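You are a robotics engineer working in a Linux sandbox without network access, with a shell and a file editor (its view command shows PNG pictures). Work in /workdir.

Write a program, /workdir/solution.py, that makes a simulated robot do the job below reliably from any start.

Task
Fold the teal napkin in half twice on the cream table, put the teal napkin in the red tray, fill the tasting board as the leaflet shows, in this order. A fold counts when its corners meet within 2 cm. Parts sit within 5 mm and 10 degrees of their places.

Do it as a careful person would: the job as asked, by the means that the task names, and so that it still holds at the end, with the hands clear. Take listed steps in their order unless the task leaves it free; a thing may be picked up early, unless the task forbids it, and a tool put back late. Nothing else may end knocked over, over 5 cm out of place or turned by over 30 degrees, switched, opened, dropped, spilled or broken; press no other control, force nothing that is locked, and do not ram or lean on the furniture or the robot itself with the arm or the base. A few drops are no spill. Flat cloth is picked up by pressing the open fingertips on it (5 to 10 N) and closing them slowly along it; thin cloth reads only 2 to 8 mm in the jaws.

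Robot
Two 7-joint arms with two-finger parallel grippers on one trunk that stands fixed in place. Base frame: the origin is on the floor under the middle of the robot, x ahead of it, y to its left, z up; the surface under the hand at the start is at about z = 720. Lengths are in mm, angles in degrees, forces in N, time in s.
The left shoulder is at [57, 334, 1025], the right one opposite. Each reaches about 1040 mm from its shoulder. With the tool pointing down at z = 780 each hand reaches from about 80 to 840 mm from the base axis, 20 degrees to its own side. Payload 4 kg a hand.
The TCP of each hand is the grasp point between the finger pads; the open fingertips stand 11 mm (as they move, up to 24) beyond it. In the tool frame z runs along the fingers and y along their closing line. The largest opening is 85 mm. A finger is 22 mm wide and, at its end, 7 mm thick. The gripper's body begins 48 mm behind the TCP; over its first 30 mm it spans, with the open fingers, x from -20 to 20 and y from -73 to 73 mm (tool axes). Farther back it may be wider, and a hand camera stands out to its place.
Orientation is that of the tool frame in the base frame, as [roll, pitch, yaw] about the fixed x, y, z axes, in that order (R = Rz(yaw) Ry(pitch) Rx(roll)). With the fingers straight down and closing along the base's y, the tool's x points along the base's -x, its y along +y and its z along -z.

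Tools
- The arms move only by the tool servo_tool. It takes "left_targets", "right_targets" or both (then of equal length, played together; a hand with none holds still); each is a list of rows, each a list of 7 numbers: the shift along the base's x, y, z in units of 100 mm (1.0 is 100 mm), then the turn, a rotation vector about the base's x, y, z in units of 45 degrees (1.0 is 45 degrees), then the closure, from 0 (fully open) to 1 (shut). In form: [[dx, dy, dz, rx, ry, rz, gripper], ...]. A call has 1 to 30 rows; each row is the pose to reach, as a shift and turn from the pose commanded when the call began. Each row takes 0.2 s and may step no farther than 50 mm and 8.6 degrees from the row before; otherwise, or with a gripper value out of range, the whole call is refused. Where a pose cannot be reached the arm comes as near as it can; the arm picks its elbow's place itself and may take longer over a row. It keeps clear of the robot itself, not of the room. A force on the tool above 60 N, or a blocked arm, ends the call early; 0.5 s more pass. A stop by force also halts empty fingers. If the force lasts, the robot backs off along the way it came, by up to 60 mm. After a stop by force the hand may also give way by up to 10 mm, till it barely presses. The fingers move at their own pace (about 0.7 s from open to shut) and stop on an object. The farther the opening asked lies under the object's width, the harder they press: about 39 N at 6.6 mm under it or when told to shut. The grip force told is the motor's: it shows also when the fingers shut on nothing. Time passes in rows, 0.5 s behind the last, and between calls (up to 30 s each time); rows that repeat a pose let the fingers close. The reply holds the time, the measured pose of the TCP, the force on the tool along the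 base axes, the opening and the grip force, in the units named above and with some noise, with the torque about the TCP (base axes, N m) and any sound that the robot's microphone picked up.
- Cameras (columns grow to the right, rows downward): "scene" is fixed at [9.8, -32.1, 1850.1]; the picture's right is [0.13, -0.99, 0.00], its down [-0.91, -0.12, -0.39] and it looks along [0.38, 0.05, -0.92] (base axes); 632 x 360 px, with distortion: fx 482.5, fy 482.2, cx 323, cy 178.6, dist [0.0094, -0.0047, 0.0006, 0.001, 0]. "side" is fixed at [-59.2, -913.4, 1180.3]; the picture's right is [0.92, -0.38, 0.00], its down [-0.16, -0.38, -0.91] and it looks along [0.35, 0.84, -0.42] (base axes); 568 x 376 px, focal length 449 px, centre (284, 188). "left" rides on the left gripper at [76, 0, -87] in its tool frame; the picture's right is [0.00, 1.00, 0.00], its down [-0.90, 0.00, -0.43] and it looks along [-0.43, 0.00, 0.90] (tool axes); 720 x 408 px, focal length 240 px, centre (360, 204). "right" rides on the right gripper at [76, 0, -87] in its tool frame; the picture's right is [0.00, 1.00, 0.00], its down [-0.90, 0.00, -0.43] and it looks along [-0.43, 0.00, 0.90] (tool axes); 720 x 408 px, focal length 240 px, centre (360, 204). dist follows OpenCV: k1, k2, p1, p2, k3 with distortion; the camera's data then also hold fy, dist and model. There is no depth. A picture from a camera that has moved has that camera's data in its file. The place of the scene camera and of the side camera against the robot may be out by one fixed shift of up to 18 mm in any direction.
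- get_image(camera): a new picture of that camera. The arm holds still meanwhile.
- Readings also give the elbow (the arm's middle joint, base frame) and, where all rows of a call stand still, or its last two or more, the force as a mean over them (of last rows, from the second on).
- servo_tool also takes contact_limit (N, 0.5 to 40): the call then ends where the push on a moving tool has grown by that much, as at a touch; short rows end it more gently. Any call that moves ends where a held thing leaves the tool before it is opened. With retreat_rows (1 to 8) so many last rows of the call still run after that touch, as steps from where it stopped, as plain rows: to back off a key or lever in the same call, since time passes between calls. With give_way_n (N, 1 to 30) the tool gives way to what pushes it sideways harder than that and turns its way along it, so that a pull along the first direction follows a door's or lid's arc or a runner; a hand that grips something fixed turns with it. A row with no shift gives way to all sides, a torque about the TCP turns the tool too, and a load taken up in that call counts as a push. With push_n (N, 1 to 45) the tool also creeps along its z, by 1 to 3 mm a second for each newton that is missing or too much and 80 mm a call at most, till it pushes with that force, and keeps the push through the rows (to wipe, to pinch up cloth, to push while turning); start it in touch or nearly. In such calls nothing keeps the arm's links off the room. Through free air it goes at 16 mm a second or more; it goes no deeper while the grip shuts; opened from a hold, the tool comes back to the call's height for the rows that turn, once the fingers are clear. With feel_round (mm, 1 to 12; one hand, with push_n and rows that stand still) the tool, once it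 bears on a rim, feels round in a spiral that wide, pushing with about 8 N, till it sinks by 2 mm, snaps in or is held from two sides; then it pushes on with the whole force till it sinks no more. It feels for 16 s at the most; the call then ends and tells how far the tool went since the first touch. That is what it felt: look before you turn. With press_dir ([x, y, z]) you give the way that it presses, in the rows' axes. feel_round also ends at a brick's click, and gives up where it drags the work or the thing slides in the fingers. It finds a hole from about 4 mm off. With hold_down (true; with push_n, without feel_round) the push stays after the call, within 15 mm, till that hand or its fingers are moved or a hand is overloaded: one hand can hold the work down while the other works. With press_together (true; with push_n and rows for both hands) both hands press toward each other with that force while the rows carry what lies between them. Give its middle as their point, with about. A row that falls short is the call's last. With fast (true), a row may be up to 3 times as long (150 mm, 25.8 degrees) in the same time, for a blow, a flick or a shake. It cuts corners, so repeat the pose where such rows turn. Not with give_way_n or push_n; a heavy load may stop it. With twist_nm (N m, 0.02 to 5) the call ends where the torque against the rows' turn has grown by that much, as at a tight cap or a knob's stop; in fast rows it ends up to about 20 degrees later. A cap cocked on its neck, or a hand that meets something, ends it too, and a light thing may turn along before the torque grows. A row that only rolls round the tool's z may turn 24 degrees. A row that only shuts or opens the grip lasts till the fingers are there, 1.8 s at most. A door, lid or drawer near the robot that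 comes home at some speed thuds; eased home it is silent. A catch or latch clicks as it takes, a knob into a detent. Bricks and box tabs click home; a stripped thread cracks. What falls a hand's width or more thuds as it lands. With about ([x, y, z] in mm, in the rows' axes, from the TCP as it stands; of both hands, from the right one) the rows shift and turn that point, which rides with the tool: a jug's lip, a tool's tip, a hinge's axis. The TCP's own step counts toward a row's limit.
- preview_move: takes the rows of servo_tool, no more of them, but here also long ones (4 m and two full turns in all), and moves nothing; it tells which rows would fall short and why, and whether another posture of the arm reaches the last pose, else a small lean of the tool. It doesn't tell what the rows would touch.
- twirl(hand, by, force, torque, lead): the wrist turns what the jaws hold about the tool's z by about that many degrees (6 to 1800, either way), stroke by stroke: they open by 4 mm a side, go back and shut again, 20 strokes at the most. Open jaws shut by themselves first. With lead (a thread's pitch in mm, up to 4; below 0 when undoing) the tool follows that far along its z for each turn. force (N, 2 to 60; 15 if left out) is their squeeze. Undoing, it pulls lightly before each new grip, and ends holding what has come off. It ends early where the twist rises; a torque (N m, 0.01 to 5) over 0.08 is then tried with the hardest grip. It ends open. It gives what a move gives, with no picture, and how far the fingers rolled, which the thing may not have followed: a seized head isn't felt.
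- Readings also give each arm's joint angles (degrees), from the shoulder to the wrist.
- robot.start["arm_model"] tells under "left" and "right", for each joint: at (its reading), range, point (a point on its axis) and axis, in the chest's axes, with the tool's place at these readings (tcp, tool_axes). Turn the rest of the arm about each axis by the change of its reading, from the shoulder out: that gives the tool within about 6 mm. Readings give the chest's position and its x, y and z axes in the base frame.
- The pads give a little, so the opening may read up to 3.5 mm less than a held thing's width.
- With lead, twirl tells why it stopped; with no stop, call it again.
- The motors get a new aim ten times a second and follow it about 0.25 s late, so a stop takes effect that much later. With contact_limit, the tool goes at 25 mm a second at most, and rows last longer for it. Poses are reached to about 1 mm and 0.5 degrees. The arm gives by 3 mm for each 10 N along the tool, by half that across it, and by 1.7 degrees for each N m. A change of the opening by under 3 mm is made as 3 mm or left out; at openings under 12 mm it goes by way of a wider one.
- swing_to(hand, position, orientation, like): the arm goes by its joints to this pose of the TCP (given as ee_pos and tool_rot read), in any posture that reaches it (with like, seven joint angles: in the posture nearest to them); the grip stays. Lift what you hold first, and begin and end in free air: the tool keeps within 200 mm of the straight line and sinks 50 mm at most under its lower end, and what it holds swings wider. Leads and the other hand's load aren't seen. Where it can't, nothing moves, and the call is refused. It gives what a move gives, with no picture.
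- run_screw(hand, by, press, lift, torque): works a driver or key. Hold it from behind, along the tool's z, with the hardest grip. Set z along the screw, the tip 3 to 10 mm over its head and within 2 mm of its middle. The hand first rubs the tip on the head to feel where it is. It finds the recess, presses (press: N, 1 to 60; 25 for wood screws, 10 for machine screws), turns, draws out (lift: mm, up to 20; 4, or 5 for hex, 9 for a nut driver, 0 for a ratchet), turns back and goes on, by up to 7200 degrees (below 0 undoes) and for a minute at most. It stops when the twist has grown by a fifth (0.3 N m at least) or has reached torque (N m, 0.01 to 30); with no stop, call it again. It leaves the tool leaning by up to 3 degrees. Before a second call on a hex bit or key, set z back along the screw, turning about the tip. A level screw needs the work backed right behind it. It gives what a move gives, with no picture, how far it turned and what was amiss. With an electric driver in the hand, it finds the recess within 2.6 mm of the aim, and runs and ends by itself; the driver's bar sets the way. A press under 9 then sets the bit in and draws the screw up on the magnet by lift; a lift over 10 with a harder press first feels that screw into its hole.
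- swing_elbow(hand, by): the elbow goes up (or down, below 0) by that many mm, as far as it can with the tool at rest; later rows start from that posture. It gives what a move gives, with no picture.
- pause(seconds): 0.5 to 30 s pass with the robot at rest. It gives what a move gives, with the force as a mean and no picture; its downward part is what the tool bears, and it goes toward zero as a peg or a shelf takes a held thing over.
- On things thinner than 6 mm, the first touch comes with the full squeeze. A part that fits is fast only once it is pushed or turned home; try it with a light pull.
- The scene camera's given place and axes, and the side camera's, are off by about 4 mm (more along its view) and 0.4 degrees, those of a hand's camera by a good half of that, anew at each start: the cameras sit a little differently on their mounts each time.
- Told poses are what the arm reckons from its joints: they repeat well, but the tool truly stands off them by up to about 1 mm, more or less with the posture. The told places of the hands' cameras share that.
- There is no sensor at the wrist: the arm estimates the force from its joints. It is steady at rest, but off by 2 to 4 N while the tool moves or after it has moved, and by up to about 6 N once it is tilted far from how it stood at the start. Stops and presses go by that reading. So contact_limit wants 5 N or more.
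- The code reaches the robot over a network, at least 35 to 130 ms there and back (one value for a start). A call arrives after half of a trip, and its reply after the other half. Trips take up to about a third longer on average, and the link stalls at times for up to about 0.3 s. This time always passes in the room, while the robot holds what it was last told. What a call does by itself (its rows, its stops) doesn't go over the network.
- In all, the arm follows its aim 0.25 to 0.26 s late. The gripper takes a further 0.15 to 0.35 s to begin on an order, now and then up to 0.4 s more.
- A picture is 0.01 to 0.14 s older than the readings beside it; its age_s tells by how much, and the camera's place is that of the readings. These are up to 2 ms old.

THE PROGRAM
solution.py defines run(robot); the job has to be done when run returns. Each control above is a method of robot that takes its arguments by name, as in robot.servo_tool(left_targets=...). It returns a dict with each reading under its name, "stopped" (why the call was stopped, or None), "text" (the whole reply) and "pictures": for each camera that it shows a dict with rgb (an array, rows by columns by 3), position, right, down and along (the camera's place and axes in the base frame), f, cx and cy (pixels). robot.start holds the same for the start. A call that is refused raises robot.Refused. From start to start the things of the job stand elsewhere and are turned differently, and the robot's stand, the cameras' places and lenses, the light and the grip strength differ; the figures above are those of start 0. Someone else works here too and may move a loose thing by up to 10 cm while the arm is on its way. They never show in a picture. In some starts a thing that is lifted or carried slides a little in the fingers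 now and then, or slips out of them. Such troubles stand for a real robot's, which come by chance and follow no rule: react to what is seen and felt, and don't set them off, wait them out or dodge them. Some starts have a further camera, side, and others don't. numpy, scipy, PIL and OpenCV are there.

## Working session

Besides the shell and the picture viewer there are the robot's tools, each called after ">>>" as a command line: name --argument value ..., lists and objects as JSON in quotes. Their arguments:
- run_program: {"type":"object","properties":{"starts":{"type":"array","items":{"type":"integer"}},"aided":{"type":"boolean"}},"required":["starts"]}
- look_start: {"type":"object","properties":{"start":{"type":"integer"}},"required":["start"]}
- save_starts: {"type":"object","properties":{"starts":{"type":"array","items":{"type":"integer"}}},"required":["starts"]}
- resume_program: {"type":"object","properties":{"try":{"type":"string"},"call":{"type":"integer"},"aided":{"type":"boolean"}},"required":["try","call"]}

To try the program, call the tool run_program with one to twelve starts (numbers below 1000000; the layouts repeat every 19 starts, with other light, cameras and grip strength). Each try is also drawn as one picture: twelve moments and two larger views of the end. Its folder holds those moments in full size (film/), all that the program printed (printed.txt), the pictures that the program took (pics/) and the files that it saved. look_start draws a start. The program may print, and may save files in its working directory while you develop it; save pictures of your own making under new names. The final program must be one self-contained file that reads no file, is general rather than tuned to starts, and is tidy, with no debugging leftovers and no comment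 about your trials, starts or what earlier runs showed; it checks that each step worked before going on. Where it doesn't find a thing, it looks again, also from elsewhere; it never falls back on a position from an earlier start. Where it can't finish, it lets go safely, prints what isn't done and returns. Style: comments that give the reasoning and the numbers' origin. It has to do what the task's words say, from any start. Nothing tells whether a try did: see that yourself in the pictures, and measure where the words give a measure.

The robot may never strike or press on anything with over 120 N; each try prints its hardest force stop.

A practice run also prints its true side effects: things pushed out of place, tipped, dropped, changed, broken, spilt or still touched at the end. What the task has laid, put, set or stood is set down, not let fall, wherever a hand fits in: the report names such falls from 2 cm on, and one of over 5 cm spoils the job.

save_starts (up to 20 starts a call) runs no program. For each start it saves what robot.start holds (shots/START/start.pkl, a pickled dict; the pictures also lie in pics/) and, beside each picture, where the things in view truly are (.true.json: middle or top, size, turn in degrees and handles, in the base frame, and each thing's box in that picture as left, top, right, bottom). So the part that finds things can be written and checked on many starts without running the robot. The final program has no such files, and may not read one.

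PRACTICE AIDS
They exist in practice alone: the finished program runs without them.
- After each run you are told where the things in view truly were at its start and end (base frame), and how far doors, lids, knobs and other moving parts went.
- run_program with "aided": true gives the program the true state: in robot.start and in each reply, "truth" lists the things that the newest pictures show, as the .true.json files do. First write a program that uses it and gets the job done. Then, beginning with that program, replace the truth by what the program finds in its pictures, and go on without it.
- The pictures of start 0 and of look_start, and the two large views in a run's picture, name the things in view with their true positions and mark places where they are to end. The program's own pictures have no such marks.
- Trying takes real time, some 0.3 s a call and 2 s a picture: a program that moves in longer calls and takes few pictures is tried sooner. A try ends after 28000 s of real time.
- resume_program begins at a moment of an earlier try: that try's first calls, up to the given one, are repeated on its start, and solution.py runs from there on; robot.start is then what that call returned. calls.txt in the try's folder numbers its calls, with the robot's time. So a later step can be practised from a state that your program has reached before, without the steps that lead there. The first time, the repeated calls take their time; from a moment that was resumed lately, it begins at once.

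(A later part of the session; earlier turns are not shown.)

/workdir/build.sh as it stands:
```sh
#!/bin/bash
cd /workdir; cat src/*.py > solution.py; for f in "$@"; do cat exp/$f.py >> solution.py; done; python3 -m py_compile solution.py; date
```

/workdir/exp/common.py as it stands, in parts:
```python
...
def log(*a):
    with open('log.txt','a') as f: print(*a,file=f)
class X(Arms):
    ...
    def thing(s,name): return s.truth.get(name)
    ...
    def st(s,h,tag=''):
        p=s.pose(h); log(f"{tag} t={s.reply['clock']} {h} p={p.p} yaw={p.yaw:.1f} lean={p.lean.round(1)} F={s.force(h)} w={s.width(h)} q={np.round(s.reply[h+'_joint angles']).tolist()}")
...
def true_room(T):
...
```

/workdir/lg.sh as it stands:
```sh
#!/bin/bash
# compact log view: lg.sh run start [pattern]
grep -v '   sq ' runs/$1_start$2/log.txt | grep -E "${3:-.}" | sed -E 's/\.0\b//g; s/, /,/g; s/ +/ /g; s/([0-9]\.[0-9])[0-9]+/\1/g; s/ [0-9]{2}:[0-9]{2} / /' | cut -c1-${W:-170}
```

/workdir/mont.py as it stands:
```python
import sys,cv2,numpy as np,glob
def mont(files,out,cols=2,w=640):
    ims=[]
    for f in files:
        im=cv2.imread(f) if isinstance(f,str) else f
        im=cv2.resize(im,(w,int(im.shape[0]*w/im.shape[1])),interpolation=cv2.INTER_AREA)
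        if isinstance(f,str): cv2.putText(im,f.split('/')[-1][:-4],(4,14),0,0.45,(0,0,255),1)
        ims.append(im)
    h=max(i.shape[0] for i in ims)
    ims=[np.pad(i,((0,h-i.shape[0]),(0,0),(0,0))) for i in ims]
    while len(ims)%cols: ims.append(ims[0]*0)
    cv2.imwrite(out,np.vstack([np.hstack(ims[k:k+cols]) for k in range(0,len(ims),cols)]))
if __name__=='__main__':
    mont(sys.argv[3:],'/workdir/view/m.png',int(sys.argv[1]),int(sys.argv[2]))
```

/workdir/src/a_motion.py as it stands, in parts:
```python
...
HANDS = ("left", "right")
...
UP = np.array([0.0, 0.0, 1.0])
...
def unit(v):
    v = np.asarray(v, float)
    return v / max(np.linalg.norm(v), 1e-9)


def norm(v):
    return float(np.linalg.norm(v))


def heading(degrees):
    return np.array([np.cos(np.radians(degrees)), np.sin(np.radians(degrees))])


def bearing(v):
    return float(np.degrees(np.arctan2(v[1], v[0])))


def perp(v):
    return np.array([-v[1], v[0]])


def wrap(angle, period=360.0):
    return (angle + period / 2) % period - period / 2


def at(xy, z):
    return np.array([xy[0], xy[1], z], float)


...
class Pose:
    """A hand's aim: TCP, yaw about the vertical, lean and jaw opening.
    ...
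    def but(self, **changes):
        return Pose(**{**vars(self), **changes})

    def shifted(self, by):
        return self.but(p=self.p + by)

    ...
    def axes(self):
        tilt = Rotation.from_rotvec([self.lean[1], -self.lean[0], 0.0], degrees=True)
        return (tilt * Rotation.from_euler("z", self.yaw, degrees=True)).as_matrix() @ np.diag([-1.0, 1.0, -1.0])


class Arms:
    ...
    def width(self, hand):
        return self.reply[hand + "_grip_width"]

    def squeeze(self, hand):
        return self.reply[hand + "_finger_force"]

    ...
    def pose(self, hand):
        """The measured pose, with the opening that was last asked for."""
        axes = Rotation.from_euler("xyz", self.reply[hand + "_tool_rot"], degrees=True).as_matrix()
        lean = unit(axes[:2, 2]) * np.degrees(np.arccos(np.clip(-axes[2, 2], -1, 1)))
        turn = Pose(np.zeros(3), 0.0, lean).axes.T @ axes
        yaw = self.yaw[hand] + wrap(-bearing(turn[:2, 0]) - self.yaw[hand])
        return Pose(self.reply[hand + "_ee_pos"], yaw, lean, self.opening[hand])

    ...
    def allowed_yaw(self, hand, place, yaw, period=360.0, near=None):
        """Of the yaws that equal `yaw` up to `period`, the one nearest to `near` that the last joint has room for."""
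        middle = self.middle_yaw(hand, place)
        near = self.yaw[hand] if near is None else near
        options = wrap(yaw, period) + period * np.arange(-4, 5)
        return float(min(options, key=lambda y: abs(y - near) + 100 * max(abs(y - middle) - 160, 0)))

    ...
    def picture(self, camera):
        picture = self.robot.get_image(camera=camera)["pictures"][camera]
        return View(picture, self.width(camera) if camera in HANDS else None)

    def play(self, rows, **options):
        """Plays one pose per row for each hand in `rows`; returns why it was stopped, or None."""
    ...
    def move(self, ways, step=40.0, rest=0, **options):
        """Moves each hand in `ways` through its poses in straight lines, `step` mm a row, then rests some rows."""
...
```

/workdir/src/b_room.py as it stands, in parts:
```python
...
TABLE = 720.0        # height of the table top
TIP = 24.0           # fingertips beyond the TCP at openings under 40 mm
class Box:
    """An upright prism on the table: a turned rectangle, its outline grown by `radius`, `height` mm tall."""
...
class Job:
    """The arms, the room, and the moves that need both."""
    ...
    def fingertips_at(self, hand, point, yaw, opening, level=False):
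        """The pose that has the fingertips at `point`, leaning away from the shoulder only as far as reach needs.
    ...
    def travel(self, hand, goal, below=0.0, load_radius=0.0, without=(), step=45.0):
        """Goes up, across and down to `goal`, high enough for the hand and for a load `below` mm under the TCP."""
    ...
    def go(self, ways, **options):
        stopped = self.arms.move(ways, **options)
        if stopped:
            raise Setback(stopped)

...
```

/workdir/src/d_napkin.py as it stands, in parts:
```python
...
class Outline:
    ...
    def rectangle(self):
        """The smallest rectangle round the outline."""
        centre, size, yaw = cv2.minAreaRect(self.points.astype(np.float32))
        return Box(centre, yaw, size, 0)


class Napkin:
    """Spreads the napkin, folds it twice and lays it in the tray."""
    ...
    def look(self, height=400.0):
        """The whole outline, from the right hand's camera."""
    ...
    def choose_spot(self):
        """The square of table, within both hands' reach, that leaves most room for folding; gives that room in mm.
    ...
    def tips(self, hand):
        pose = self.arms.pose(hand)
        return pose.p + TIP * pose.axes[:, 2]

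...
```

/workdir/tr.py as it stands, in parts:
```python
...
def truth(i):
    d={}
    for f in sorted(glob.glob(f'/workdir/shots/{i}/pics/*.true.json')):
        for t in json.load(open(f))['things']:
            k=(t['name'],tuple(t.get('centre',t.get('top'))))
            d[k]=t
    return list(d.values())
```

```bash
cd /workdir; for d in $(ls -d runs/01[34]*); do echo $d; cut -c1-700 $d/log.txt; done
```

```text
runs/013_start12
begin 21:12:12 /workdir/runs/013_start12 True ['bash_tool_3b388d2d-4c3e-455c-9599-6f37b4c2cec6', 'bash_jobs.1000', '.kept.list'] dict_keys(['stopped', 'text', 'clock', 'left_ee_pos', 'left_tool_rot', 'left_wrist_force', 'left_moment', 'left_grip_width', 'left_finger_force', 'left_joint angles', 'left_elbow', 'right_ee_pos', 'right_tool_rot', 'right_wrist_force', 'right_moment', 'right_grip_width', 'right_finger_force', 'right_joint angles', 'right_elbow', 'chest position', 'chest axes', 'taken', 'truth', 'pictures', 'arm_model'])
240.3 12:14 mid NAP ([[249, -206, 726], [332, -197, 809], [356, 102, 811], [273, 103, 721]], 0.45, 825.0)
 t=240.3 left p=[347.   94.1 833.8] yaw=37.8 lean=[ 0.2 -0.1] F=[-1.38 -3.59 -1.85] w=2.2 q=[16.0, 31.0, -32.0, 117.0, 27.0, 39.0, 76.0]
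 t=240.3 right p=[ 323.  -189.9  833.7] yaw=-38.6 lean=[ 0.4 -0. ] F=[1.13 5.14 0.47] w=2.2 q=[42.0, 21.0, 18.0, 132.0, -12.0, 29.0, 127.0]
{'name': 'teal napkin', 'centre': [333.0, -53.0, 746.0], 'corners': [[384.0, -215.0, 721.0], [405.0, 100.0, 722.0], [273.0, 103.0, 721.0], [249.0, -206.0, 726.0]], 'top_z': 825.0, 'own_corners': [[249.0, -206.0, 726.0], [332.0, -197.0, 809.0], [356.0, 102.0, 811.0], [273.0, 103.0, 721.0]], 'lies_open': 0.45}
end 21:12:14
runs/014_start12
begin 21:13:06 /workdir/runs/014_start12 True ['bash_tool_3b388d2d-4c3e-455c-9599-6f37b4c2cec6', 'bash_jobs.1000', '.kept.list'] dict_keys(['stopped', 'text', 'clock', 'left_ee_pos', 'left_tool_rot', 'left_wrist_force', 'left_moment', 'left_grip_width', 'left_finger_force', 'left_joint angles', 'left_elbow', 'right_ee_pos', 'right_tool_rot', 'right_wrist_force', 'right_moment', 'right_grip_width', 'right_finger_force', 'right_joint angles', 'right_elbow', 'chest position', 'chest axes', 'taken', 'truth', 'pictures', 'arm_model'])
253.4 13:08 mid NAP ([[249, -204, 728], [268, -207, 727], [282, 102, 726], [272, 101, 721]], 0.46, 742.0)
 t=253.4 left p=[ 339.9  329.9 1050.2] yaw=89.8 lean=[-0.  -0.3] F=[-0.87  1.21 -1.96] w=85.1 q=[-21.0, -3.0, -19.0, 108.0, -1.0, 74.0, 92.0]
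 t=253.4 right p=[ 309.2  -24.9 1119.2] yaw=-89.9 lean=[ 0.3 -0.2] F=[-1.05  0.59 -0.44] w=85.1 q=[60.0, 11.0, 11.0, 81.0, -2.0, 88.0, 42.0]
{'name': 'teal napkin', 'centre': [321.0, -55.0, 723.0], 'corners': [[386.0, -217.0, 721.0], [408.0, 97.0, 723.0], [272.0, 101.0, 721.0], [249.0, -204.0, 728.0]], 'top_z': 742.0, 'own_corners': [[249.0, -204.0, 728.0], [268.0, -207.0, 727.0], [282.0, 102.0, 726.0], [272.0, 101.0, 721.0]], 'lies_open': 0.46}
end 21:13:08
```

```bash
cd /workdir && python3 - <<'EOF'
s=open('src/a_motion.py').read()
s=s.replace("options = wrap(yaw, period) + period * np.arange(-4, 5)","options = middle + wrap(yaw - middle, period) + period * np.arange(-180 // period - 1, 180 // period + 2)")
open('src/a_motion.py','w').write(s)
EOF
mkdir -p q && cat > exp/q.py <<'EOF'
import os,glob,pickle
def resume(robot,layout):
    a=X(robot)
    for h in HANDS:
        if a.width(h)<12: a.opening[h]=0.0
    import sys; sys.path.insert(0,'/workdir'); import tr
    T={t['name']:t for t in tr.truth(layout)}; T.update(a.truth)
    room=true_room(T); job=Job(a,room); n=Napkin(job)
    n.centre=np.array(T['teal napkin']['centre'][:2]); n.choose_spot()
    return a,job,n
def own(a): return np.array(a.thing('teal napkin')['own_corners'])
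def gaps(a,tag=''):
    o=own(a); d=lambda i,j:round(norm(o[i]-o[j]))
    log(a.reply['clock'],time.strftime('%M:%S'),tag,o.astype(int).tolist(),'01 12 23 30 02 13:',d(0,1),d(1,2),d(2,3),d(3,0),d(0,2),d(1,3),'top',a.thing('teal napkin')['top_z'])
def pinch1(n,hand,pose):
    a=n.arms; t0=a.reply['clock']
    n.job.go({hand: pose.shifted(6 * UP)}, step=30)
    a.move({hand: pose.shifted(-8 * UP)}, step=4, contact_limit=5)
    now=a.pose(hand); t1=a.reply['clock']
    a.play({hand: [now.but(opening=pose.opening*o) for o in (1,.75,.5,.25,0,0)]}, push_n=7, press_dir=[0,0,-1])
    t2=a.reply['clock']; ws=[(a.width(hand),a.squeeze(hand))]
    for i in range(3):
        if a.squeeze(hand)>15: break
        a.move({hand:a.pose(hand).shifted(0.6*UP)},rest=1); ws.append((a.width(hand),a.squeeze(hand)))
    log('  pinch',hand,now.p,a.pose(hand).p[2],ws,'dt',np.round([t1-t0,t2-t1,a.reply['clock']-t2],1))
def run(robot):
    f=sorted(glob.glob('/workdir/q/*.py'))[0]; src=open(f).read(); os.rename(f,'variant.txt'); log('VARIANT',f)
    g=globals(); g['robot']=robot; exec(src,g)
EOF
cat > exp/rel.py <<'EOF'
def finish_fold(a,job,n,z,tilt,opening,back=0,spring=11):
    a.picture('left'); o=own(a); L,R=o[3,:2],o[0,:2]; across=unit(L-R); out=perp(across)
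    half=norm(n.tips('left')-n.tips('right'))/2
    def P(h,d,z,tilt):
        s=1 if h=='left' else -1
        tip=at((L+R)/2+s*half*across+d*out,TABLE+z); p=Pose(tip,bearing(across)+(0 if s>0 else -180),-out*tilt,0.0); p.p=tip-TIP*p.axes[:,2]; return p
    job.go({h:P(h,-75,90,0) for h in HANDS},step=15)
    d=-(18+spring)
    job.go({h:[P(h,d-15,45,tilt),P(h,d,z+8,tilt),P(h,d,z,tilt)] for h in HANDS},step=15,rest=1)
    a.picture('left'); a.picture('right'); gaps(a,'down')
    now={h:a.pose(h).but(opening=opening) for h in HANDS}
    a.move(now,rest=2); a.picture('left'); a.picture('right'); gaps(a,'open')
    a.move({h:p.shifted(-70*p.axes[:,2]+at(out*back,0)) for h,p in now.items()},step=15)
    a.picture('left'); a.picture('right'); gaps(a,'off')
EOF
echo 'a,job,n=resume(robot,12); finish_fold(a,job,n,6,0,38)' > q/01.py
echo 'a,job,n=resume(robot,12); finish_fold(a,job,n,18,0,50)' > q/02.py
echo 'a,job,n=resume(robot,12); finish_fold(a,job,n,16,30,38)' > q/03.py
./build.sh common rel q
```

```text
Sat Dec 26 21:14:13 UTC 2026
```

>>> resume_program --try "011_start12" --call 94 --aided true

```text
start 12: the program ran to its end; ended at 248 s after 11 calls; force stops 0; side effects: none; picture: runs/015_start12/film.png
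truly, at the start (base frame, mm): teal napkin middle [441.0, 6.0, 739.0], its own corners [[462.0, 109.0, 721.0], [499.0, 0.0, 721.0], [499.0, -73.0, 721.0], [361.0, -4.0, 721.0]], 22% lying open; cream table top [505.0, 0.0, 720.0], turned -90.0 degrees; red tray top [534.0, -298.0, 724.0], turned -87.0 degrees; vanilla taster middle [425.0, 345.0, 750.0], turned -78.0 degrees; wafer roll middle [534.0, 416.0, 762.0], turned -85.0 degrees; gelato spoon middle [544.0, 296.0, 771.0], turned -85.0 degrees; strawberry taster middle [442.0, 241.0, 750.0], turned 10.0 degrees; wafer roll middle [538.0, 376.0, 762.0], turned -85.0 degrees; gelato spoon middle [547.0, 256.0, 771.0], turned -85.0 degrees; chocolate taster middle [433.0, 520.0, 750.0], turned -49.0 degrees; wafer roll middle [541.0, 336.0, 762.0], turned -85.0 degrees; gelato spoon middle [550.0, 216.0, 771.0], turned -85.0 degrees; table number middle [553.0, 176.0, 771.0], turned -85.0 degrees; tasting leaflet middle [694.0, 423.0, 853.0], turned -90.0 degrees; garnish rack middle [544.0, 296.0, 734.0], turned -85.0 degrees; tasting board middle [330.0, 325.0, 730.0], turned -90.0 degrees
truly, at the end (base frame, mm): teal napkin middle [319.0, -54.0, 724.0], its own corners [[256.0, -209.0, 726.0], [272.0, -207.0, 725.0], [299.0, 103.0, 734.0], [250.0, 97.0, 721.0]], 46% lying open; cream table top [505.0, 0.0, 720.0], turned -90.0 degrees; red tray top [534.0, -298.0, 724.0], turned -87.0 degrees; vanilla taster middle [425.0, 345.0, 750.0], turned -78.0 degrees; strawberry taster middle [442.0, 241.0, 750.0], turned 10.0 degrees; gelato spoon middle [547.0, 256.0, 771.0], turned -85.0 degrees; chocolate taster middle [433.0, 520.0, 750.0], turned -49.0 degrees; gelato spoon middle [550.0, 216.0, 771.0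], turned -85.0 degrees; table number middle [553.0, 176.0, 771.0], turned -85.0 degrees; tasting board middle [330.0, 325.0, 730.0], turned -90.0 degrees; red tray middle [534.0, -298.0, 730.0], turned -87.0 degrees; garnish rack middle [544.0, 296.0, 734.0], turned -85.0 degrees
```

>>> resume_program --try "011_start12" --call 94 --aided true

```text
start 12: the program ran to its end; ended at 248 s after 11 calls; force stops 0; side effects: none; picture: runs/016_start12/film.png
truly, at the start (base frame, mm): teal napkin middle [441.0, 6.0, 739.0], its own corners [[462.0, 109.0, 721.0], [499.0, 0.0, 721.0], [499.0, -73.0, 721.0], [361.0, -4.0, 721.0]], 22% lying open; cream table top [505.0, 0.0, 720.0], turned -90.0 degrees; red tray top [534.0, -298.0, 724.0], turned -87.0 degrees; vanilla taster middle [425.0, 345.0, 750.0], turned -78.0 degrees; wafer roll middle [534.0, 416.0, 762.0], turned -85.0 degrees; gelato spoon middle [544.0, 296.0, 771.0], turned -85.0 degrees; strawberry taster middle [442.0, 241.0, 750.0], turned 10.0 degrees; wafer roll middle [538.0, 376.0, 762.0], turned -85.0 degrees; gelato spoon middle [547.0, 256.0, 771.0], turned -85.0 degrees; chocolate taster middle [433.0, 520.0, 750.0], turned -49.0 degrees; wafer roll middle [541.0, 336.0, 762.0], turned -85.0 degrees; gelato spoon middle [550.0, 216.0, 771.0], turned -85.0 degrees; table number middle [553.0, 176.0, 771.0], turned -85.0 degrees; tasting leaflet middle [694.0, 423.0, 853.0], turned -90.0 degrees; garnish rack middle [544.0, 296.0, 734.0], turned -85.0 degrees; tasting board middle [330.0, 325.0, 730.0], turned -90.0 degrees
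truly, at the end (base frame, mm): teal napkin middle [320.0, -55.0, 723.0], its own corners [[249.0, -206.0, 726.0], [251.0, -207.0, 727.0], [274.0, 102.0, 723.0], [268.0, 103.0, 721.0]], 45% lying open; cream table top [505.0, 0.0, 720.0], turned -90.0 degrees; red tray top [534.0, -298.0, 724.0], turned -87.0 degrees; vanilla taster middle [425.0, 345.0, 750.0], turned -78.0 degrees; strawberry taster middle [442.0, 241.0, 750.0], turned 10.0 degrees; gelato spoon middle [547.0, 256.0, 771.0], turned -85.0 degrees; chocolate taster middle [433.0, 520.0, 750.0], turned -49.0 degrees; gelato spoon middle [550.0, 216.0, 771.0], turned -85.0 degrees; table number middle [553.0, 176.0, 771.0], turned -85.0 degrees; tasting board middle [330.0, 325.0, 730.0], turned -90.0 degrees; red tray middle [534.0, -298.0, 730.0], turned -87.0 degrees; garnish rack middle [544.0, 296.0, 734.0], turned -85.0 degrees
```

>>> resume_program --try "011_start12" --call 94 --aided true

```text
start 12: the program crashed; ended at 246 s after 3 calls; force stops 0; side effects: tf napkin is still touched; picture: runs/017_start12/film.png
truly, at the start (base frame, mm): teal napkin middle [441.0, 6.0, 739.0], its own corners [[462.0, 109.0, 721.0], [499.0, 0.0, 721.0], [499.0, -73.0, 721.0], [361.0, -4.0, 721.0]], 22% lying open; cream table top [505.0, 0.0, 720.0], turned -90.0 degrees; red tray top [534.0, -298.0, 724.0], turned -87.0 degrees; vanilla taster middle [425.0, 345.0, 750.0], turned -78.0 degrees; wafer roll middle [534.0, 416.0, 762.0], turned -85.0 degrees; gelato spoon middle [544.0, 296.0, 771.0], turned -85.0 degrees; strawberry taster middle [442.0, 241.0, 750.0], turned 10.0 degrees; wafer roll middle [538.0, 376.0, 762.0], turned -85.0 degrees; gelato spoon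 middle [547.0, 256.0, 771.0], turned -85.0 degrees; chocolate taster middle [433.0, 520.0, 750.0], turned -49.0 degrees; wafer roll middle [541.0, 336.0, 762.0], turned -85.0 degrees; gelato spoon middle [550.0, 216.0, 771.0], turned -85.0 degrees; table number middle [553.0, 176.0, 771.0], turned -85.0 degrees; tasting leaflet middle [694.0, 423.0, 853.0], turned -90.0 degrees; garnish rack middle [544.0, 296.0, 734.0], turned -85.0 degrees; tasting board middle [330.0, 325.0, 730.0], turned -90.0 degrees
truly, at the end (base frame, mm): teal napkin middle [331.0, -57.0, 736.0], its own corners [[249.0, -206.0, 726.0], [312.0, -211.0, 790.0], [329.0, 98.0, 783.0], [274.0, 102.0, 721.0]], 45% lying open; cream table top [505.0, 0.0, 720.0], turned -90.0 degrees; red tray top [534.0, -298.0, 724.0], turned -87.0 degrees; vanilla taster middle [425.0, 345.0, 750.0], turned -78.0 degrees; strawberry taster middle [442.0, 241.0, 750.0], turned 10.0 degrees; gelato spoon middle [547.0, 256.0, 771.0], turned -85.0 degrees; chocolate taster middle [433.0, 520.0, 750.0], turned -49.0 degrees; gelato spoon middle [550.0, 216.0, 771.0], turned -85.0 degrees; table number middle [553.0, 176.0, 771.0], turned -85.0 degrees; tasting board middle [330.0, 325.0, 730.0], turned -90.0 degrees; red tray middle [534.0, -298.0, 730.0], turned -87.0 degrees; garnish rack middle [544.0, 296.0, 734.0], turned -85.0 degrees
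Traceback (most recent call last):
  File "solution.py", line 962, in run
    g=globals(); g['robot']=robot; exec(src,g)
                                   ~~~~^^^^^^^
  File "<string>", line 1, in <module>
  File "solution.py", line 929, in finish_fold
    job.go({h:[P(h,d-15,45,tilt),P(h,d,z+8,tilt),P(h,d,z,tilt)] for h in HANDS},step=15,rest=1)
    ~~~~~~^^^^^^^^^^^^^^^^^^^^^^^^^^^^^^^^^^^^^^^^^^^^^^^^^^^^^^^^^^^^^^^^^^^^^^^^^^^^^^^^^^^^^
  File "solution.py", line 403, in go
    raise Setback(stopped)
<run_path>.Setback: the arm fell short of its aim
```

```bash
cd /workdir; for d in 015 016 017; do ./lg.sh $d 12; done; python3 mont.py 3 520 $(for d in 015 016 017; do ls runs/${d}_start12/pics/*_left.png | tail -3; done)
```

```text
VARIANT /workdir/q/01.py
244.4 down [[256,-209,727],[278,-207,725],[301,100,727],[248,97,721]] 01 12 23 30 02 13: 22 308 53 306 312 306 top 741
246.3 open [[256,-209,725],[272,-207,725],[299,103,734],[250,97,721]] 01 12 23 30 02 13: 16 311 51 306 315 305 top 742
248 off [[256,-209,726],[272,-207,725],[299,103,734],[250,97,721]] 01 12 23 30 02 13: 16 311 51 306 315 305 top 742
VARIANT /workdir/q/02.py
244.3 down [[249,-205,727],[278,-208,738],[301,100,740],[268,103,721]] 01 12 23 30 02 13: 31 309 38 309 310 312 top 753
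246.2 open [[249,-206,727],[251,-206,728],[284,104,737],[269,103,721]] 01 12 23 30 02 13: 2 312 22 310 312 310 top 751
247.8 off [[249,-206,726],[251,-207,727],[274,102,723],[268,103,721]] 01 12 23 30 02 13: 2 310 6 310 309 311 top 742
VARIANT /workdir/q/03.py
TEXT 245.9 ['right hand out of reach,approached as far as the arm can: row 3 (row 3: joint 4 at its end (1 is at the shoulder); short by 13 mm and 6 degrees)']
```

View /workdir/view/m.png

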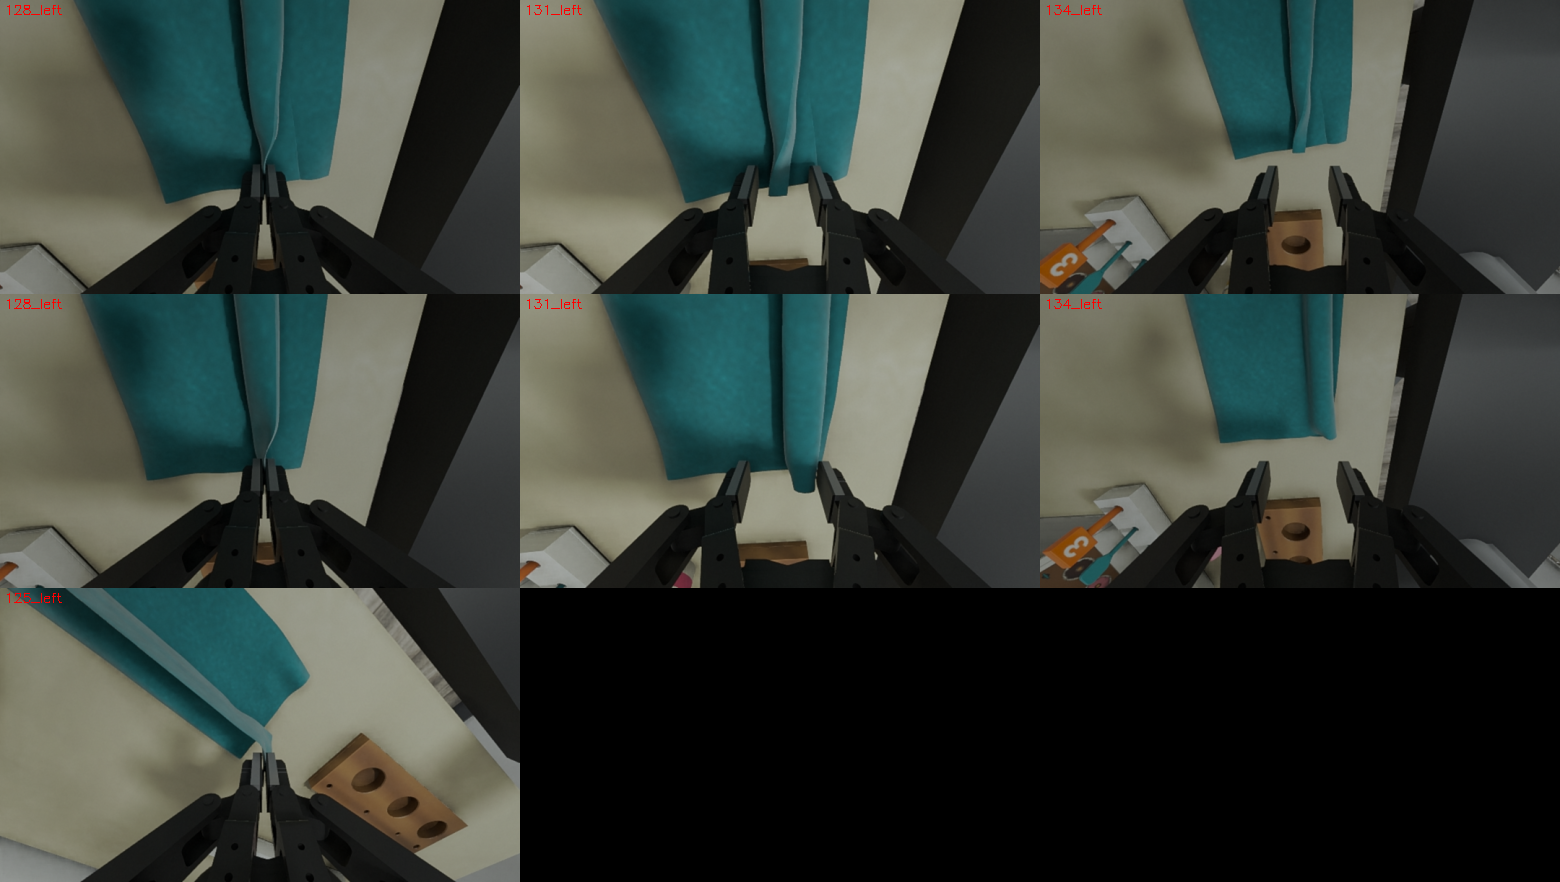

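```bash
cd /workdir && cat > exp/rel.py <<'EOF'
def tipped(tip,yaw,lean,opening):
    p=Pose(tip,yaw,lean,opening); p.p=tip-TIP*p.axes[:,2]; return p
def pics(a,tag): a.picture('left'); a.picture('right'); gaps(a,tag)
def release(a,job,hands,out,opening,slide=0,drop=0):
    now={h:a.pose(h).but(opening=opening).shifted(at(out*slide,-drop)) for h in hands}
    a.move(now,rest=3,step=8); pics(a,'open')
    a.move({h:p.shifted(70*UP) for h,p in now.items()},step=20); pics(a,'off')
def finish_fold(a,job,n,z,d,opening,slide=0):
    a.picture('left'); o=own(a); L,R=o[3,:2],o[0,:2]; across=unit(L-R); out=perp(across)
    half=norm(n.tips('left')-n.tips('right'))/2
    def P(h,d,z):
        s=1 if h=='left' else -1
        return tipped(at((L+R)/2+s*half*across+d*out,TABLE+z),bearing(across)+(0 if s>0 else -180),(0,0),0.0)
    job.go({h:P(h,-75,90) for h in HANDS},step=15)
    job.go({h:[P(h,d-10,z+22),P(h,d,z)] for h in HANDS},step=15,rest=1); pics(a,'down')
    release(a,job,HANDS,out,opening,slide)
def look_box(a,job,n):
    a.picture('scene'); n.centre=np.array(a.thing('teal napkin')['centre'][:2]); o=n.look(300); b=o.rectangle(); log('box',b.centre.round(),b.size.round(),round(b.yaw),o.area,a.thing('teal napkin')['corners'])
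    if b.size[0]<b.size[1]: b=Box(b.centre,b.yaw+90,b.size[::-1],0)
    return b,o
def turn(a,job,n,box,centre,by):
    yaw=a.allowed_yaw('right',box.centre,box.yaw+90,180,-90-by/2)
    p=job.fingertips_at('right',at(box.centre,TABLE-9),yaw,85)
    job.travel('right',p.shifted(16*UP)); a.move({'right':p.shifted(-8*UP)},step=4,contact_limit=5); now=a.pose('right'); a.st('right','pressed')
    a.move({'right':now.but(p=at(centre,now.p[2]),yaw=now.yaw+by)},step=20,push_n=5,press_dir=[0,0,-1]); a.st('right','turned')
    a.move({'right':a.pose('right').shifted(60*UP)})
def fold_path(L,d,z):
    return [(-L+18+12,25),(-L+18+55,75),(-L/2-25,105),(-L/2+25,110),(-85,90),(d-10,z+22),(d,z)]
def second(a,job,n,box,out,hands,z,d,opening,lean=28):
    L=box.size[0]; across=-perp(out); end=box.centre+out*L/2
    half=box.size[1]/2-14
    def P(h,d,z,op):
        s=0 if len(hands)==1 else 1 if h=='left' else -1
        xy=end+s*half*across+d*out
        return tipped(at(xy,TABLE+z),a.allowed_yaw(h,box.centre,bearing(across),180,90 if h=='left' else -90),-s*lean*across,op)
    for h in hands:
        p=P(h,-L+18,0 if len(hands)==1 else 5,32); job.travel(h,p.shifted(60*UP)); pinch1(n,h,p)
    pics(a,'pinched')
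    path=fold_path(L,d,z)
    job.go({h:[P(h,d,z,0) for d,z in path[:4]] for h in hands},step=20); pics(a,'mid')
    job.go({h:[P(h,d,z,0) for d,z in path[4:]] for h in hands},step=20,rest=1); pics(a,'down')
    release(a,job,hands,out,opening)
EOF
cat > q/01.py <<'EOF'
a,job,n=resume(robot,12); finish_fold(a,job,n,28,-38,60)
box,o=look_box(a,job,n); out=heading(box.yaw)*np.sign(heading(box.yaw)[1])
second(a,job,n,box,out,['right'],28,-40,60); look_box(a,job,n); gaps(a,'end')
EOF
cat > q/02.py <<'EOF'
a,job,n=resume(robot,12); finish_fold(a,job,n,24,-40,50,10)
box,o=look_box(a,job,n); turn(a,job,n,box,np.array([450,-30]),90 if wrap(box.yaw,180)<0 else -90); box,o=look_box(a,job,n); gaps(a,'turned')
out=-heading(box.yaw)*np.sign(heading(box.yaw)[0])
second(a,job,n,box,out,['right','left'],28,-40,50); look_box(a,job,n); gaps(a,'end')
EOF
./build.sh common rel q
```

```text
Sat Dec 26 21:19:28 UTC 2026
```

>>> resume_program --try "011_start12" --call 94 --aided true

```text
start 12: the program crashed; ended at 272 s after 25 calls; force stops 0; side effects: none; picture: runs/018_start12/film.png
truly, at the start (base frame, mm): teal napkin middle [441.0, 6.0, 739.0], its own corners [[462.0, 109.0, 721.0], [499.0, 0.0, 721.0], [499.0, -73.0, 721.0], [361.0, -4.0, 721.0]], 22% lying open; cream table top [505.0, 0.0, 720.0], turned -90.0 degrees; red tray top [534.0, -298.0, 724.0], turned -87.0 degrees; vanilla taster middle [425.0, 345.0, 750.0], turned -78.0 degrees; wafer roll middle [534.0, 416.0, 762.0], turned -85.0 degrees; gelato spoon middle [544.0, 296.0, 771.0], turned -85.0 degrees; strawberry taster middle [442.0, 241.0, 750.0], turned 10.0 degrees; wafer roll middle [538.0, 376.0, 762.0], turned -85.0 degrees; gelato spoon middle [547.0, 256.0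, 771.0], turned -85.0 degrees; chocolate taster middle [433.0, 520.0, 750.0], turned -49.0 degrees; wafer roll middle [541.0, 336.0, 762.0], turned -85.0 degrees; gelato spoon middle [550.0, 216.0, 771.0], turned -85.0 degrees; table number middle [553.0, 176.0, 771.0], turned -85.0 degrees; tasting leaflet middle [694.0, 423.0, 853.0], turned -90.0 degrees; garnish rack middle [544.0, 296.0, 734.0], turned -85.0 degrees; tasting board middle [330.0, 325.0, 730.0], turned -90.0 degrees
truly, at the end (base frame, mm): teal napkin middle [322.0, -60.0, 724.0], its own corners [[249.0, -212.0, 722.0], [254.0, -215.0, 726.0], [306.0, 94.0, 725.0], [270.0, 98.0, 721.0]], 46% lying open; cream table top [505.0, 0.0, 720.0], turned -90.0 degrees; red tray top [534.0, -298.0, 724.0], turned -87.0 degrees; vanilla taster middle [425.0, 345.0, 750.0], turned -78.0 degrees; wafer roll middle [534.0, 416.0, 762.0], turned -85.0 degrees; gelato spoon middle [544.0, 296.0, 771.0], turned -85.0 degrees; strawberry taster middle [442.0, 241.0, 750.0], turned 10.0 degrees; wafer roll middle [538.0, 376.0, 762.0], turned -85.0 degrees; gelato spoon middle [547.0, 256.0, 771.0], turned -85.0 degrees; chocolate taster middle [433.0, 520.0, 750.0], turned -49.0 degrees; wafer roll middle [541.0, 336.0, 762.0], turned -85.0 degrees; gelato spoon middle [550.0, 216.0, 771.0], turned -85.0 degrees; table number middle [553.0, 176.0, 771.0], turned -85.0 degrees; red tray middle [534.0, -298.0, 730.0], turned -87.0 degrees; tasting board middle [330.0, 325.0, 730.0], turned -90.0 degrees; garnish rack middle [544.0, 296.0, 734.0], turned -85.0 degrees
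Traceback (most recent call last):
  File "solution.py", line 990, in run
    g=globals(); g['robot']=robot; exec(src,g)
                                   ~~~~^^^^^^^
  File "<string>", line 3, in <module>
  File "solution.py", line 960, in second
    job.go({h:[P(h,d,z,0) for d,z in path[:4]] for h in hands},step=20); pics(a,'mid')
    ~~~~~~^^^^^^^^^^^^^^^^^^^^^^^^^^^^^^^^^^^^^^^^^^^^^^^^^^^^^^^^^^^^^
  File "solution.py", line 403, in go
    raise Setback(stopped)
<run_path>.Setback: stopped in row 3 (right hand): the held thing left the tool; the commanded pose is now the measured one
```

>>> resume_program --try "011_start12" --call 94 --aided true

```text
start 12: the program ran to its end; ended at 300 s after 48 calls; force stops 0; side effects: none; picture: runs/019_start12/film.png
truly, at the start (base frame, mm): teal napkin middle [441.0, 6.0, 739.0], its own corners [[462.0, 109.0, 721.0], [499.0, 0.0, 721.0], [499.0, -73.0, 721.0], [361.0, -4.0, 721.0]], 22% lying open; cream table top [505.0, 0.0, 720.0], turned -90.0 degrees; red tray top [534.0, -298.0, 724.0], turned -87.0 degrees; vanilla taster middle [425.0, 345.0, 750.0], turned -78.0 degrees; wafer roll middle [534.0, 416.0, 762.0], turned -85.0 degrees; gelato spoon middle [544.0, 296.0, 771.0], turned -85.0 degrees; strawberry taster middle [442.0, 241.0, 750.0], turned 10.0 degrees; wafer roll middle [538.0, 376.0, 762.0], turned -85.0 degrees; gelato spoon middle [547.0, 256.0, 771.0], turned -85.0 degrees; chocolate taster middle [433.0, 520.0, 750.0], turned -49.0 degrees; wafer roll middle [541.0, 336.0, 762.0], turned -85.0 degrees; gelato spoon middle [550.0, 216.0, 771.0], turned -85.0 degrees; table number middle [553.0, 176.0, 771.0], turned -85.0 degrees; tasting leaflet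 middle [694.0, 423.0, 853.0], turned -90.0 degrees; garnish rack middle [544.0, 296.0, 734.0], turned -85.0 degrees; tasting board middle [330.0, 325.0, 730.0], turned -90.0 degrees
truly, at the end (base frame, mm): teal napkin middle [394.0, -3.0, 729.0], its own corners [[268.0, -7.0, 727.0], [287.0, -5.0, 723.0], [463.0, -24.0, 734.0], [355.0, 21.0, 750.0]], 27% lying open; cream table top [505.0, 0.0, 720.0], turned -90.0 degrees; red tray top [534.0, -298.0, 724.0], turned -87.0 degrees; vanilla taster middle [425.0, 345.0, 750.0], turned -78.0 degrees; strawberry taster middle [442.0, 241.0, 750.0], turned 10.0 degrees; gelato spoon middle [547.0, 256.0, 771.0], turned -85.0 degrees; chocolate taster middle [433.0, 520.0, 750.0], turned -49.0 degrees; gelato spoon middle [550.0, 216.0, 771.0], turned -85.0 degrees; table number middle [553.0, 176.0, 771.0], turned -85.0 degrees; tasting board middle [330.0, 325.0, 730.0], turned -90.0 degrees; garnish rack middle [544.0, 296.0, 734.0], turned -85.0 degrees; tasting leaflet middle [694.0, 423.0, 853.0], turned -90.0 degrees
```

```bash
cd /workdir; for d in 018 019; do W=200 ./lg.sh $d 12; done; python3 mont.py 4 400 $(ls runs/018_start12/pics/*_right.png | tail -8)  $(ls runs/019_start12/pics/*_right.png | tail -8)
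```

```text
VARIANT /workdir/q/01.py
243.9 down [[249,-206,726],[287,-207,748],[311,99,749],[274,102,721]] 01 12 23 30 02 13: 44 307 46 309 312 310 top 763
246.2 open [[248,-206,723],[254,-210,725],[305,100,724],[271,103,721]] 01 12 23 30 02 13: 7 314 34 310 311 313 top 748
247.7 off [[248,-206,723],[254,-210,725],[305,100,724],[271,103,721]] 01 12 23 30 02 13: 7 314 34 310 311 313 top 748
box [324. -62.] [327. 143.] 87 44627.6 [[385,-216,721],[403,100,726],[271,103,721],[248,-206,723]]
 pinch right [ 317.3 -206.2 745. ] 746.2 [(1.9,1.3),(1.9,2.4),(1.5,1.4),(1.5,0.6)] dt [2.1 7.2 2.8]
270.2 pinched [[250,-212,723],[254,-215,727],[306,94,725],[270,98,721]] 01 12 23 30 02 13: 6 313 36 311 311 313 top 748
STOP servo_tool stopped in row 3 (right hand): the held thing left the tool; the commanded pose is now the measured one
VARIANT /workdir/q/02.py
244 down [[249,-205,727],[289,-208,744],[312,98,746],[272,103,721]] 01 12 23 30 02 13: 44 307 47 309 310 312 top 760
245.7 open [[248,-205,726],[255,-198,725],[347,100,736],[273,103,721]] 01 12 23 30 02 13: 10 312 76 309 321 302 top 743
247.2 off [[248,-205,726],[255,-198,725],[347,100,736],[273,103,721]] 01 12 23 30 02 13: 10 312 76 309 321 302 top 743
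box [324. -61.] [327. 143.] 87 44333.6 [[385,-216,721],[402,100,729],[273,103,721],[248,-205,726]]
pressed t=259.3 right p=[324.1 -60.3 733. ] yaw=-2.6 lean=[0. 0.3] F=[ 0.5 -0.2 2.5] w=85.1 q=[52,41,10,121,-21,19,152]
turned t=262.3 right p=[449. -29.8 732.3] yaw=-92.5 lean=[-0.1 0.6] F=[-1.4 -1.5 4.4] w=85.8 q=[58,52,33,99,-41,42,85]
box [453. -33.] [323. 144.] 0 43895.7 [[297,-100,721],[613,-97,729],[605,31,721],[299,37,727]]
265.5 turned [[299,37,727],[315,27,723],[605,-43,736],[605,31,721]] 01 12 23 30 02 13: 19 299 76 306 316 290 top 743
 pinch right [ 596.4 -102. 745.9] 746.2 [(0,28.3)] dt [2.3 2.8 0. ]
 pinch left [597.3 36.5 747.1] 747.5 [(1.5,34.6)] dt [2.4 3.1 0. ]
284.2 pinched [[321,39,727],[338,30,723],[629,-39,736],[612,38,720]] 01 12 23 30 02 13: 20 299 80 291 318 274 top 742
287.6 mid [[287,12,726],[306,9,723],[502,-37,732],[440,33,811]] 01 12 23 30 02 13: 19 202 122 176 221 162 top 828
290 down [[268,-7,727],[287,-5,723],[459,-22,743],[347,32,743]] 01 12 23 30 02 13: 20 174 124 90 192 73 top 767
292.3 open [[268,-7,727],[287,-5,723],[463,-24,734],[355,21,750]] 01 12 23 30 02 13: 20 177 118 94 196 78 top 757
293.8 off [[268,-7,727],[287,-5,723],[463,-24,734],[355,21,750]] 01 12 23 30 02 13: 20 177 118 94 196 78 top 757
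box [379. -18.] [185. 155.] 37 26033.3 [[347,-119,721],[491,-13,738],[402,99,721],[268,-7,727]]
299.8 end [[268,-7,727],[287,-5,723],[463,-24,734],[355,21,750]] 01 12 23 30 02 13: 20 177 118 94 196 78 top 757
```

View /workdir/view/m.png

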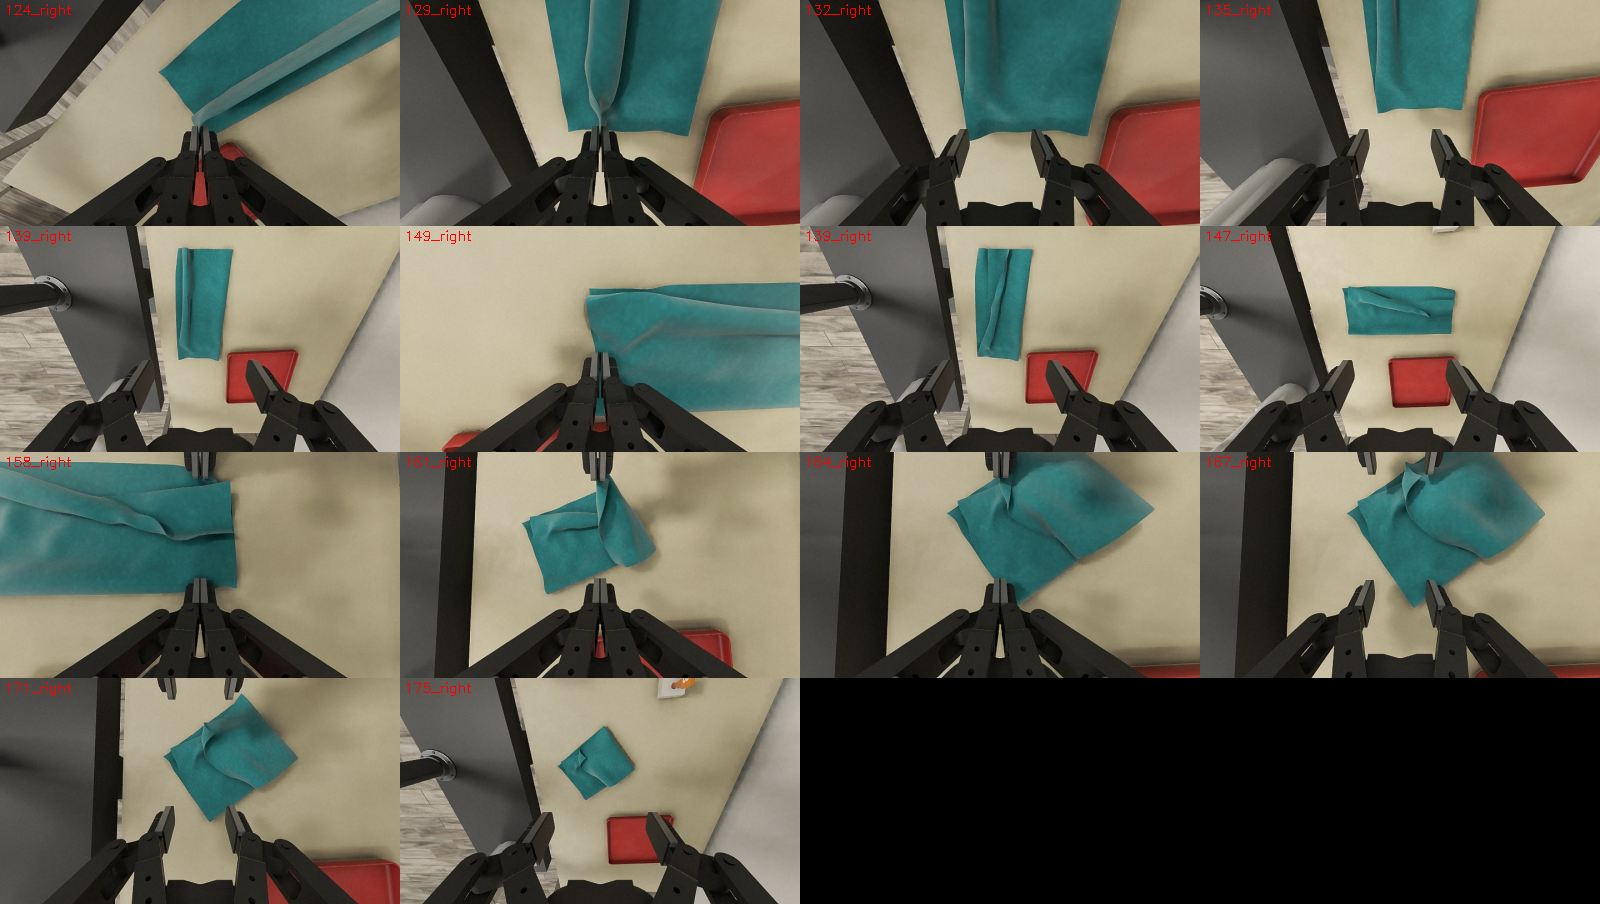

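```bash
cd /workdir && grep -n -A22 "def pinch(" runs/004_start12/solution.py | cut -c1-200; grep -h -i "pinch\|  sq" runs/004_start1*/printed.txt runs/004_start1*/log.txt 2>/dev/null | cut -c1-160 | head -30; sed -n 115,130p runs/018_start12/calls.txt
```

```text
248:def pinch(a,h,xy,yaw,opening=34,safe=100,lean=(0,0)):
249-    now=a.pose(h)
250-    top=Pose(at(xy,TABLE+24+safe),yaw,lean,opening)
251-    a.move({h:[top,top.but(p=at(xy,TABLE+24+10))]})
252-    a.move({h:top.but(p=at(xy,TABLE+15))},step=3,contact_limit=6)
253-    p=a.pose(h)
254-    a.play({h:[p.but(opening=o) for o in [opening]*2+list(np.linspace(opening,0,7))+[0]*2]},push_n=7)
255-    a.st(h,'pinch')
256-
257-def home(a):
258-    r=a.call('swing_to',hand='left',position=[400,280,1080],orientation=[180,0,-90],like=[0,20,-10,90,5,70,80]); a.unwrap_yaw('left'); a.st('left','home')
259-def run(robot):
260-    a=X(robot); n=a.thing('teal napkin'); tb=a.thing('cream table')['top']
261-    c=np.array(n['centre']); k=np.array(n['own_corners'][0])
262-    near=tb[0]-305; y0=c[1]
263-    home(a)
264-    a.move({'right':Pose([c[0]-10,c[1],900],0)}); v=a.picture('right')
265-    o=outline(v); i=np.argmin(np.linalg.norm(o-k[:2],axis=1)); m=o[np.linalg.norm(o-k[:2],axis=1)<35].mean(0)
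266-    d=unit(m-k[:2]); A=k[:2]+d*18
267-    pinch(a,'right',A,a.allowed_yaw('right',A,bearing(d),180,-45))
268-    p=a.pose('right')
269-    a.move({'right':[p.but(p=at(c,TABLE+200)),p.but(p=at(c,TABLE+470),yaw=-90),p.but(p=[near+70,y0,TABLE+470],yaw=-90)]},step=30,rest=5)
270-    a.picture('scene'); a.pn('hang')
pinch t=28.6 right p=[469.   93.6 745.2] yaw=-70.4 lean=[0.6 0.2] F=[ 0.15 -0.64  6.85] w=1.9 q=[54.0, 56.0, 15.0, 76.0, -16.0, 50.0, 75.0]
pinch t=51.5 left p=[355.   -9.8 896.2] yaw=13.3 lean=[-0.2 -0.1] F=[1.11 1.65 0.22] w=0.0 q=[31.0, 31.0, -26.0, 98.0, 16.0, 54.0, 103.0]
pinch t=18.3 right p=[590.9  27.5 745.2] yaw=-83.0 lean=[ 0.3 -0.1] F=[-1.1  -0.56  6.79] w=1.9 q=[28.0, 63.0, -13.0, 59.0, 14.0, 59.0, 55.0]
pinch t=43.9 left p=[434.4 -68.6 744.1] yaw=149.3 lean=[ 0.3 -0.1] F=[-0.83 -2.21  7.03] w=1.7 q=[51.0, 52.0, 8.0, 85.0, -9.0, 43.0, -9.0]
115 269.3 s servo_tool
116 270.2 s servo_tool
117 270.3 s get_image
118 270.4 s get_image
119 271.5 s servo_tool
```

```bash
cd /workdir && python3 mont.py 2 720 runs/018_start12/pics/149_right.png runs/019_start12/pics/158_right.png runs/018_start12/pics/129_right.png runs/018_start12/pics/128_left.png
```

```text
(no output)
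```

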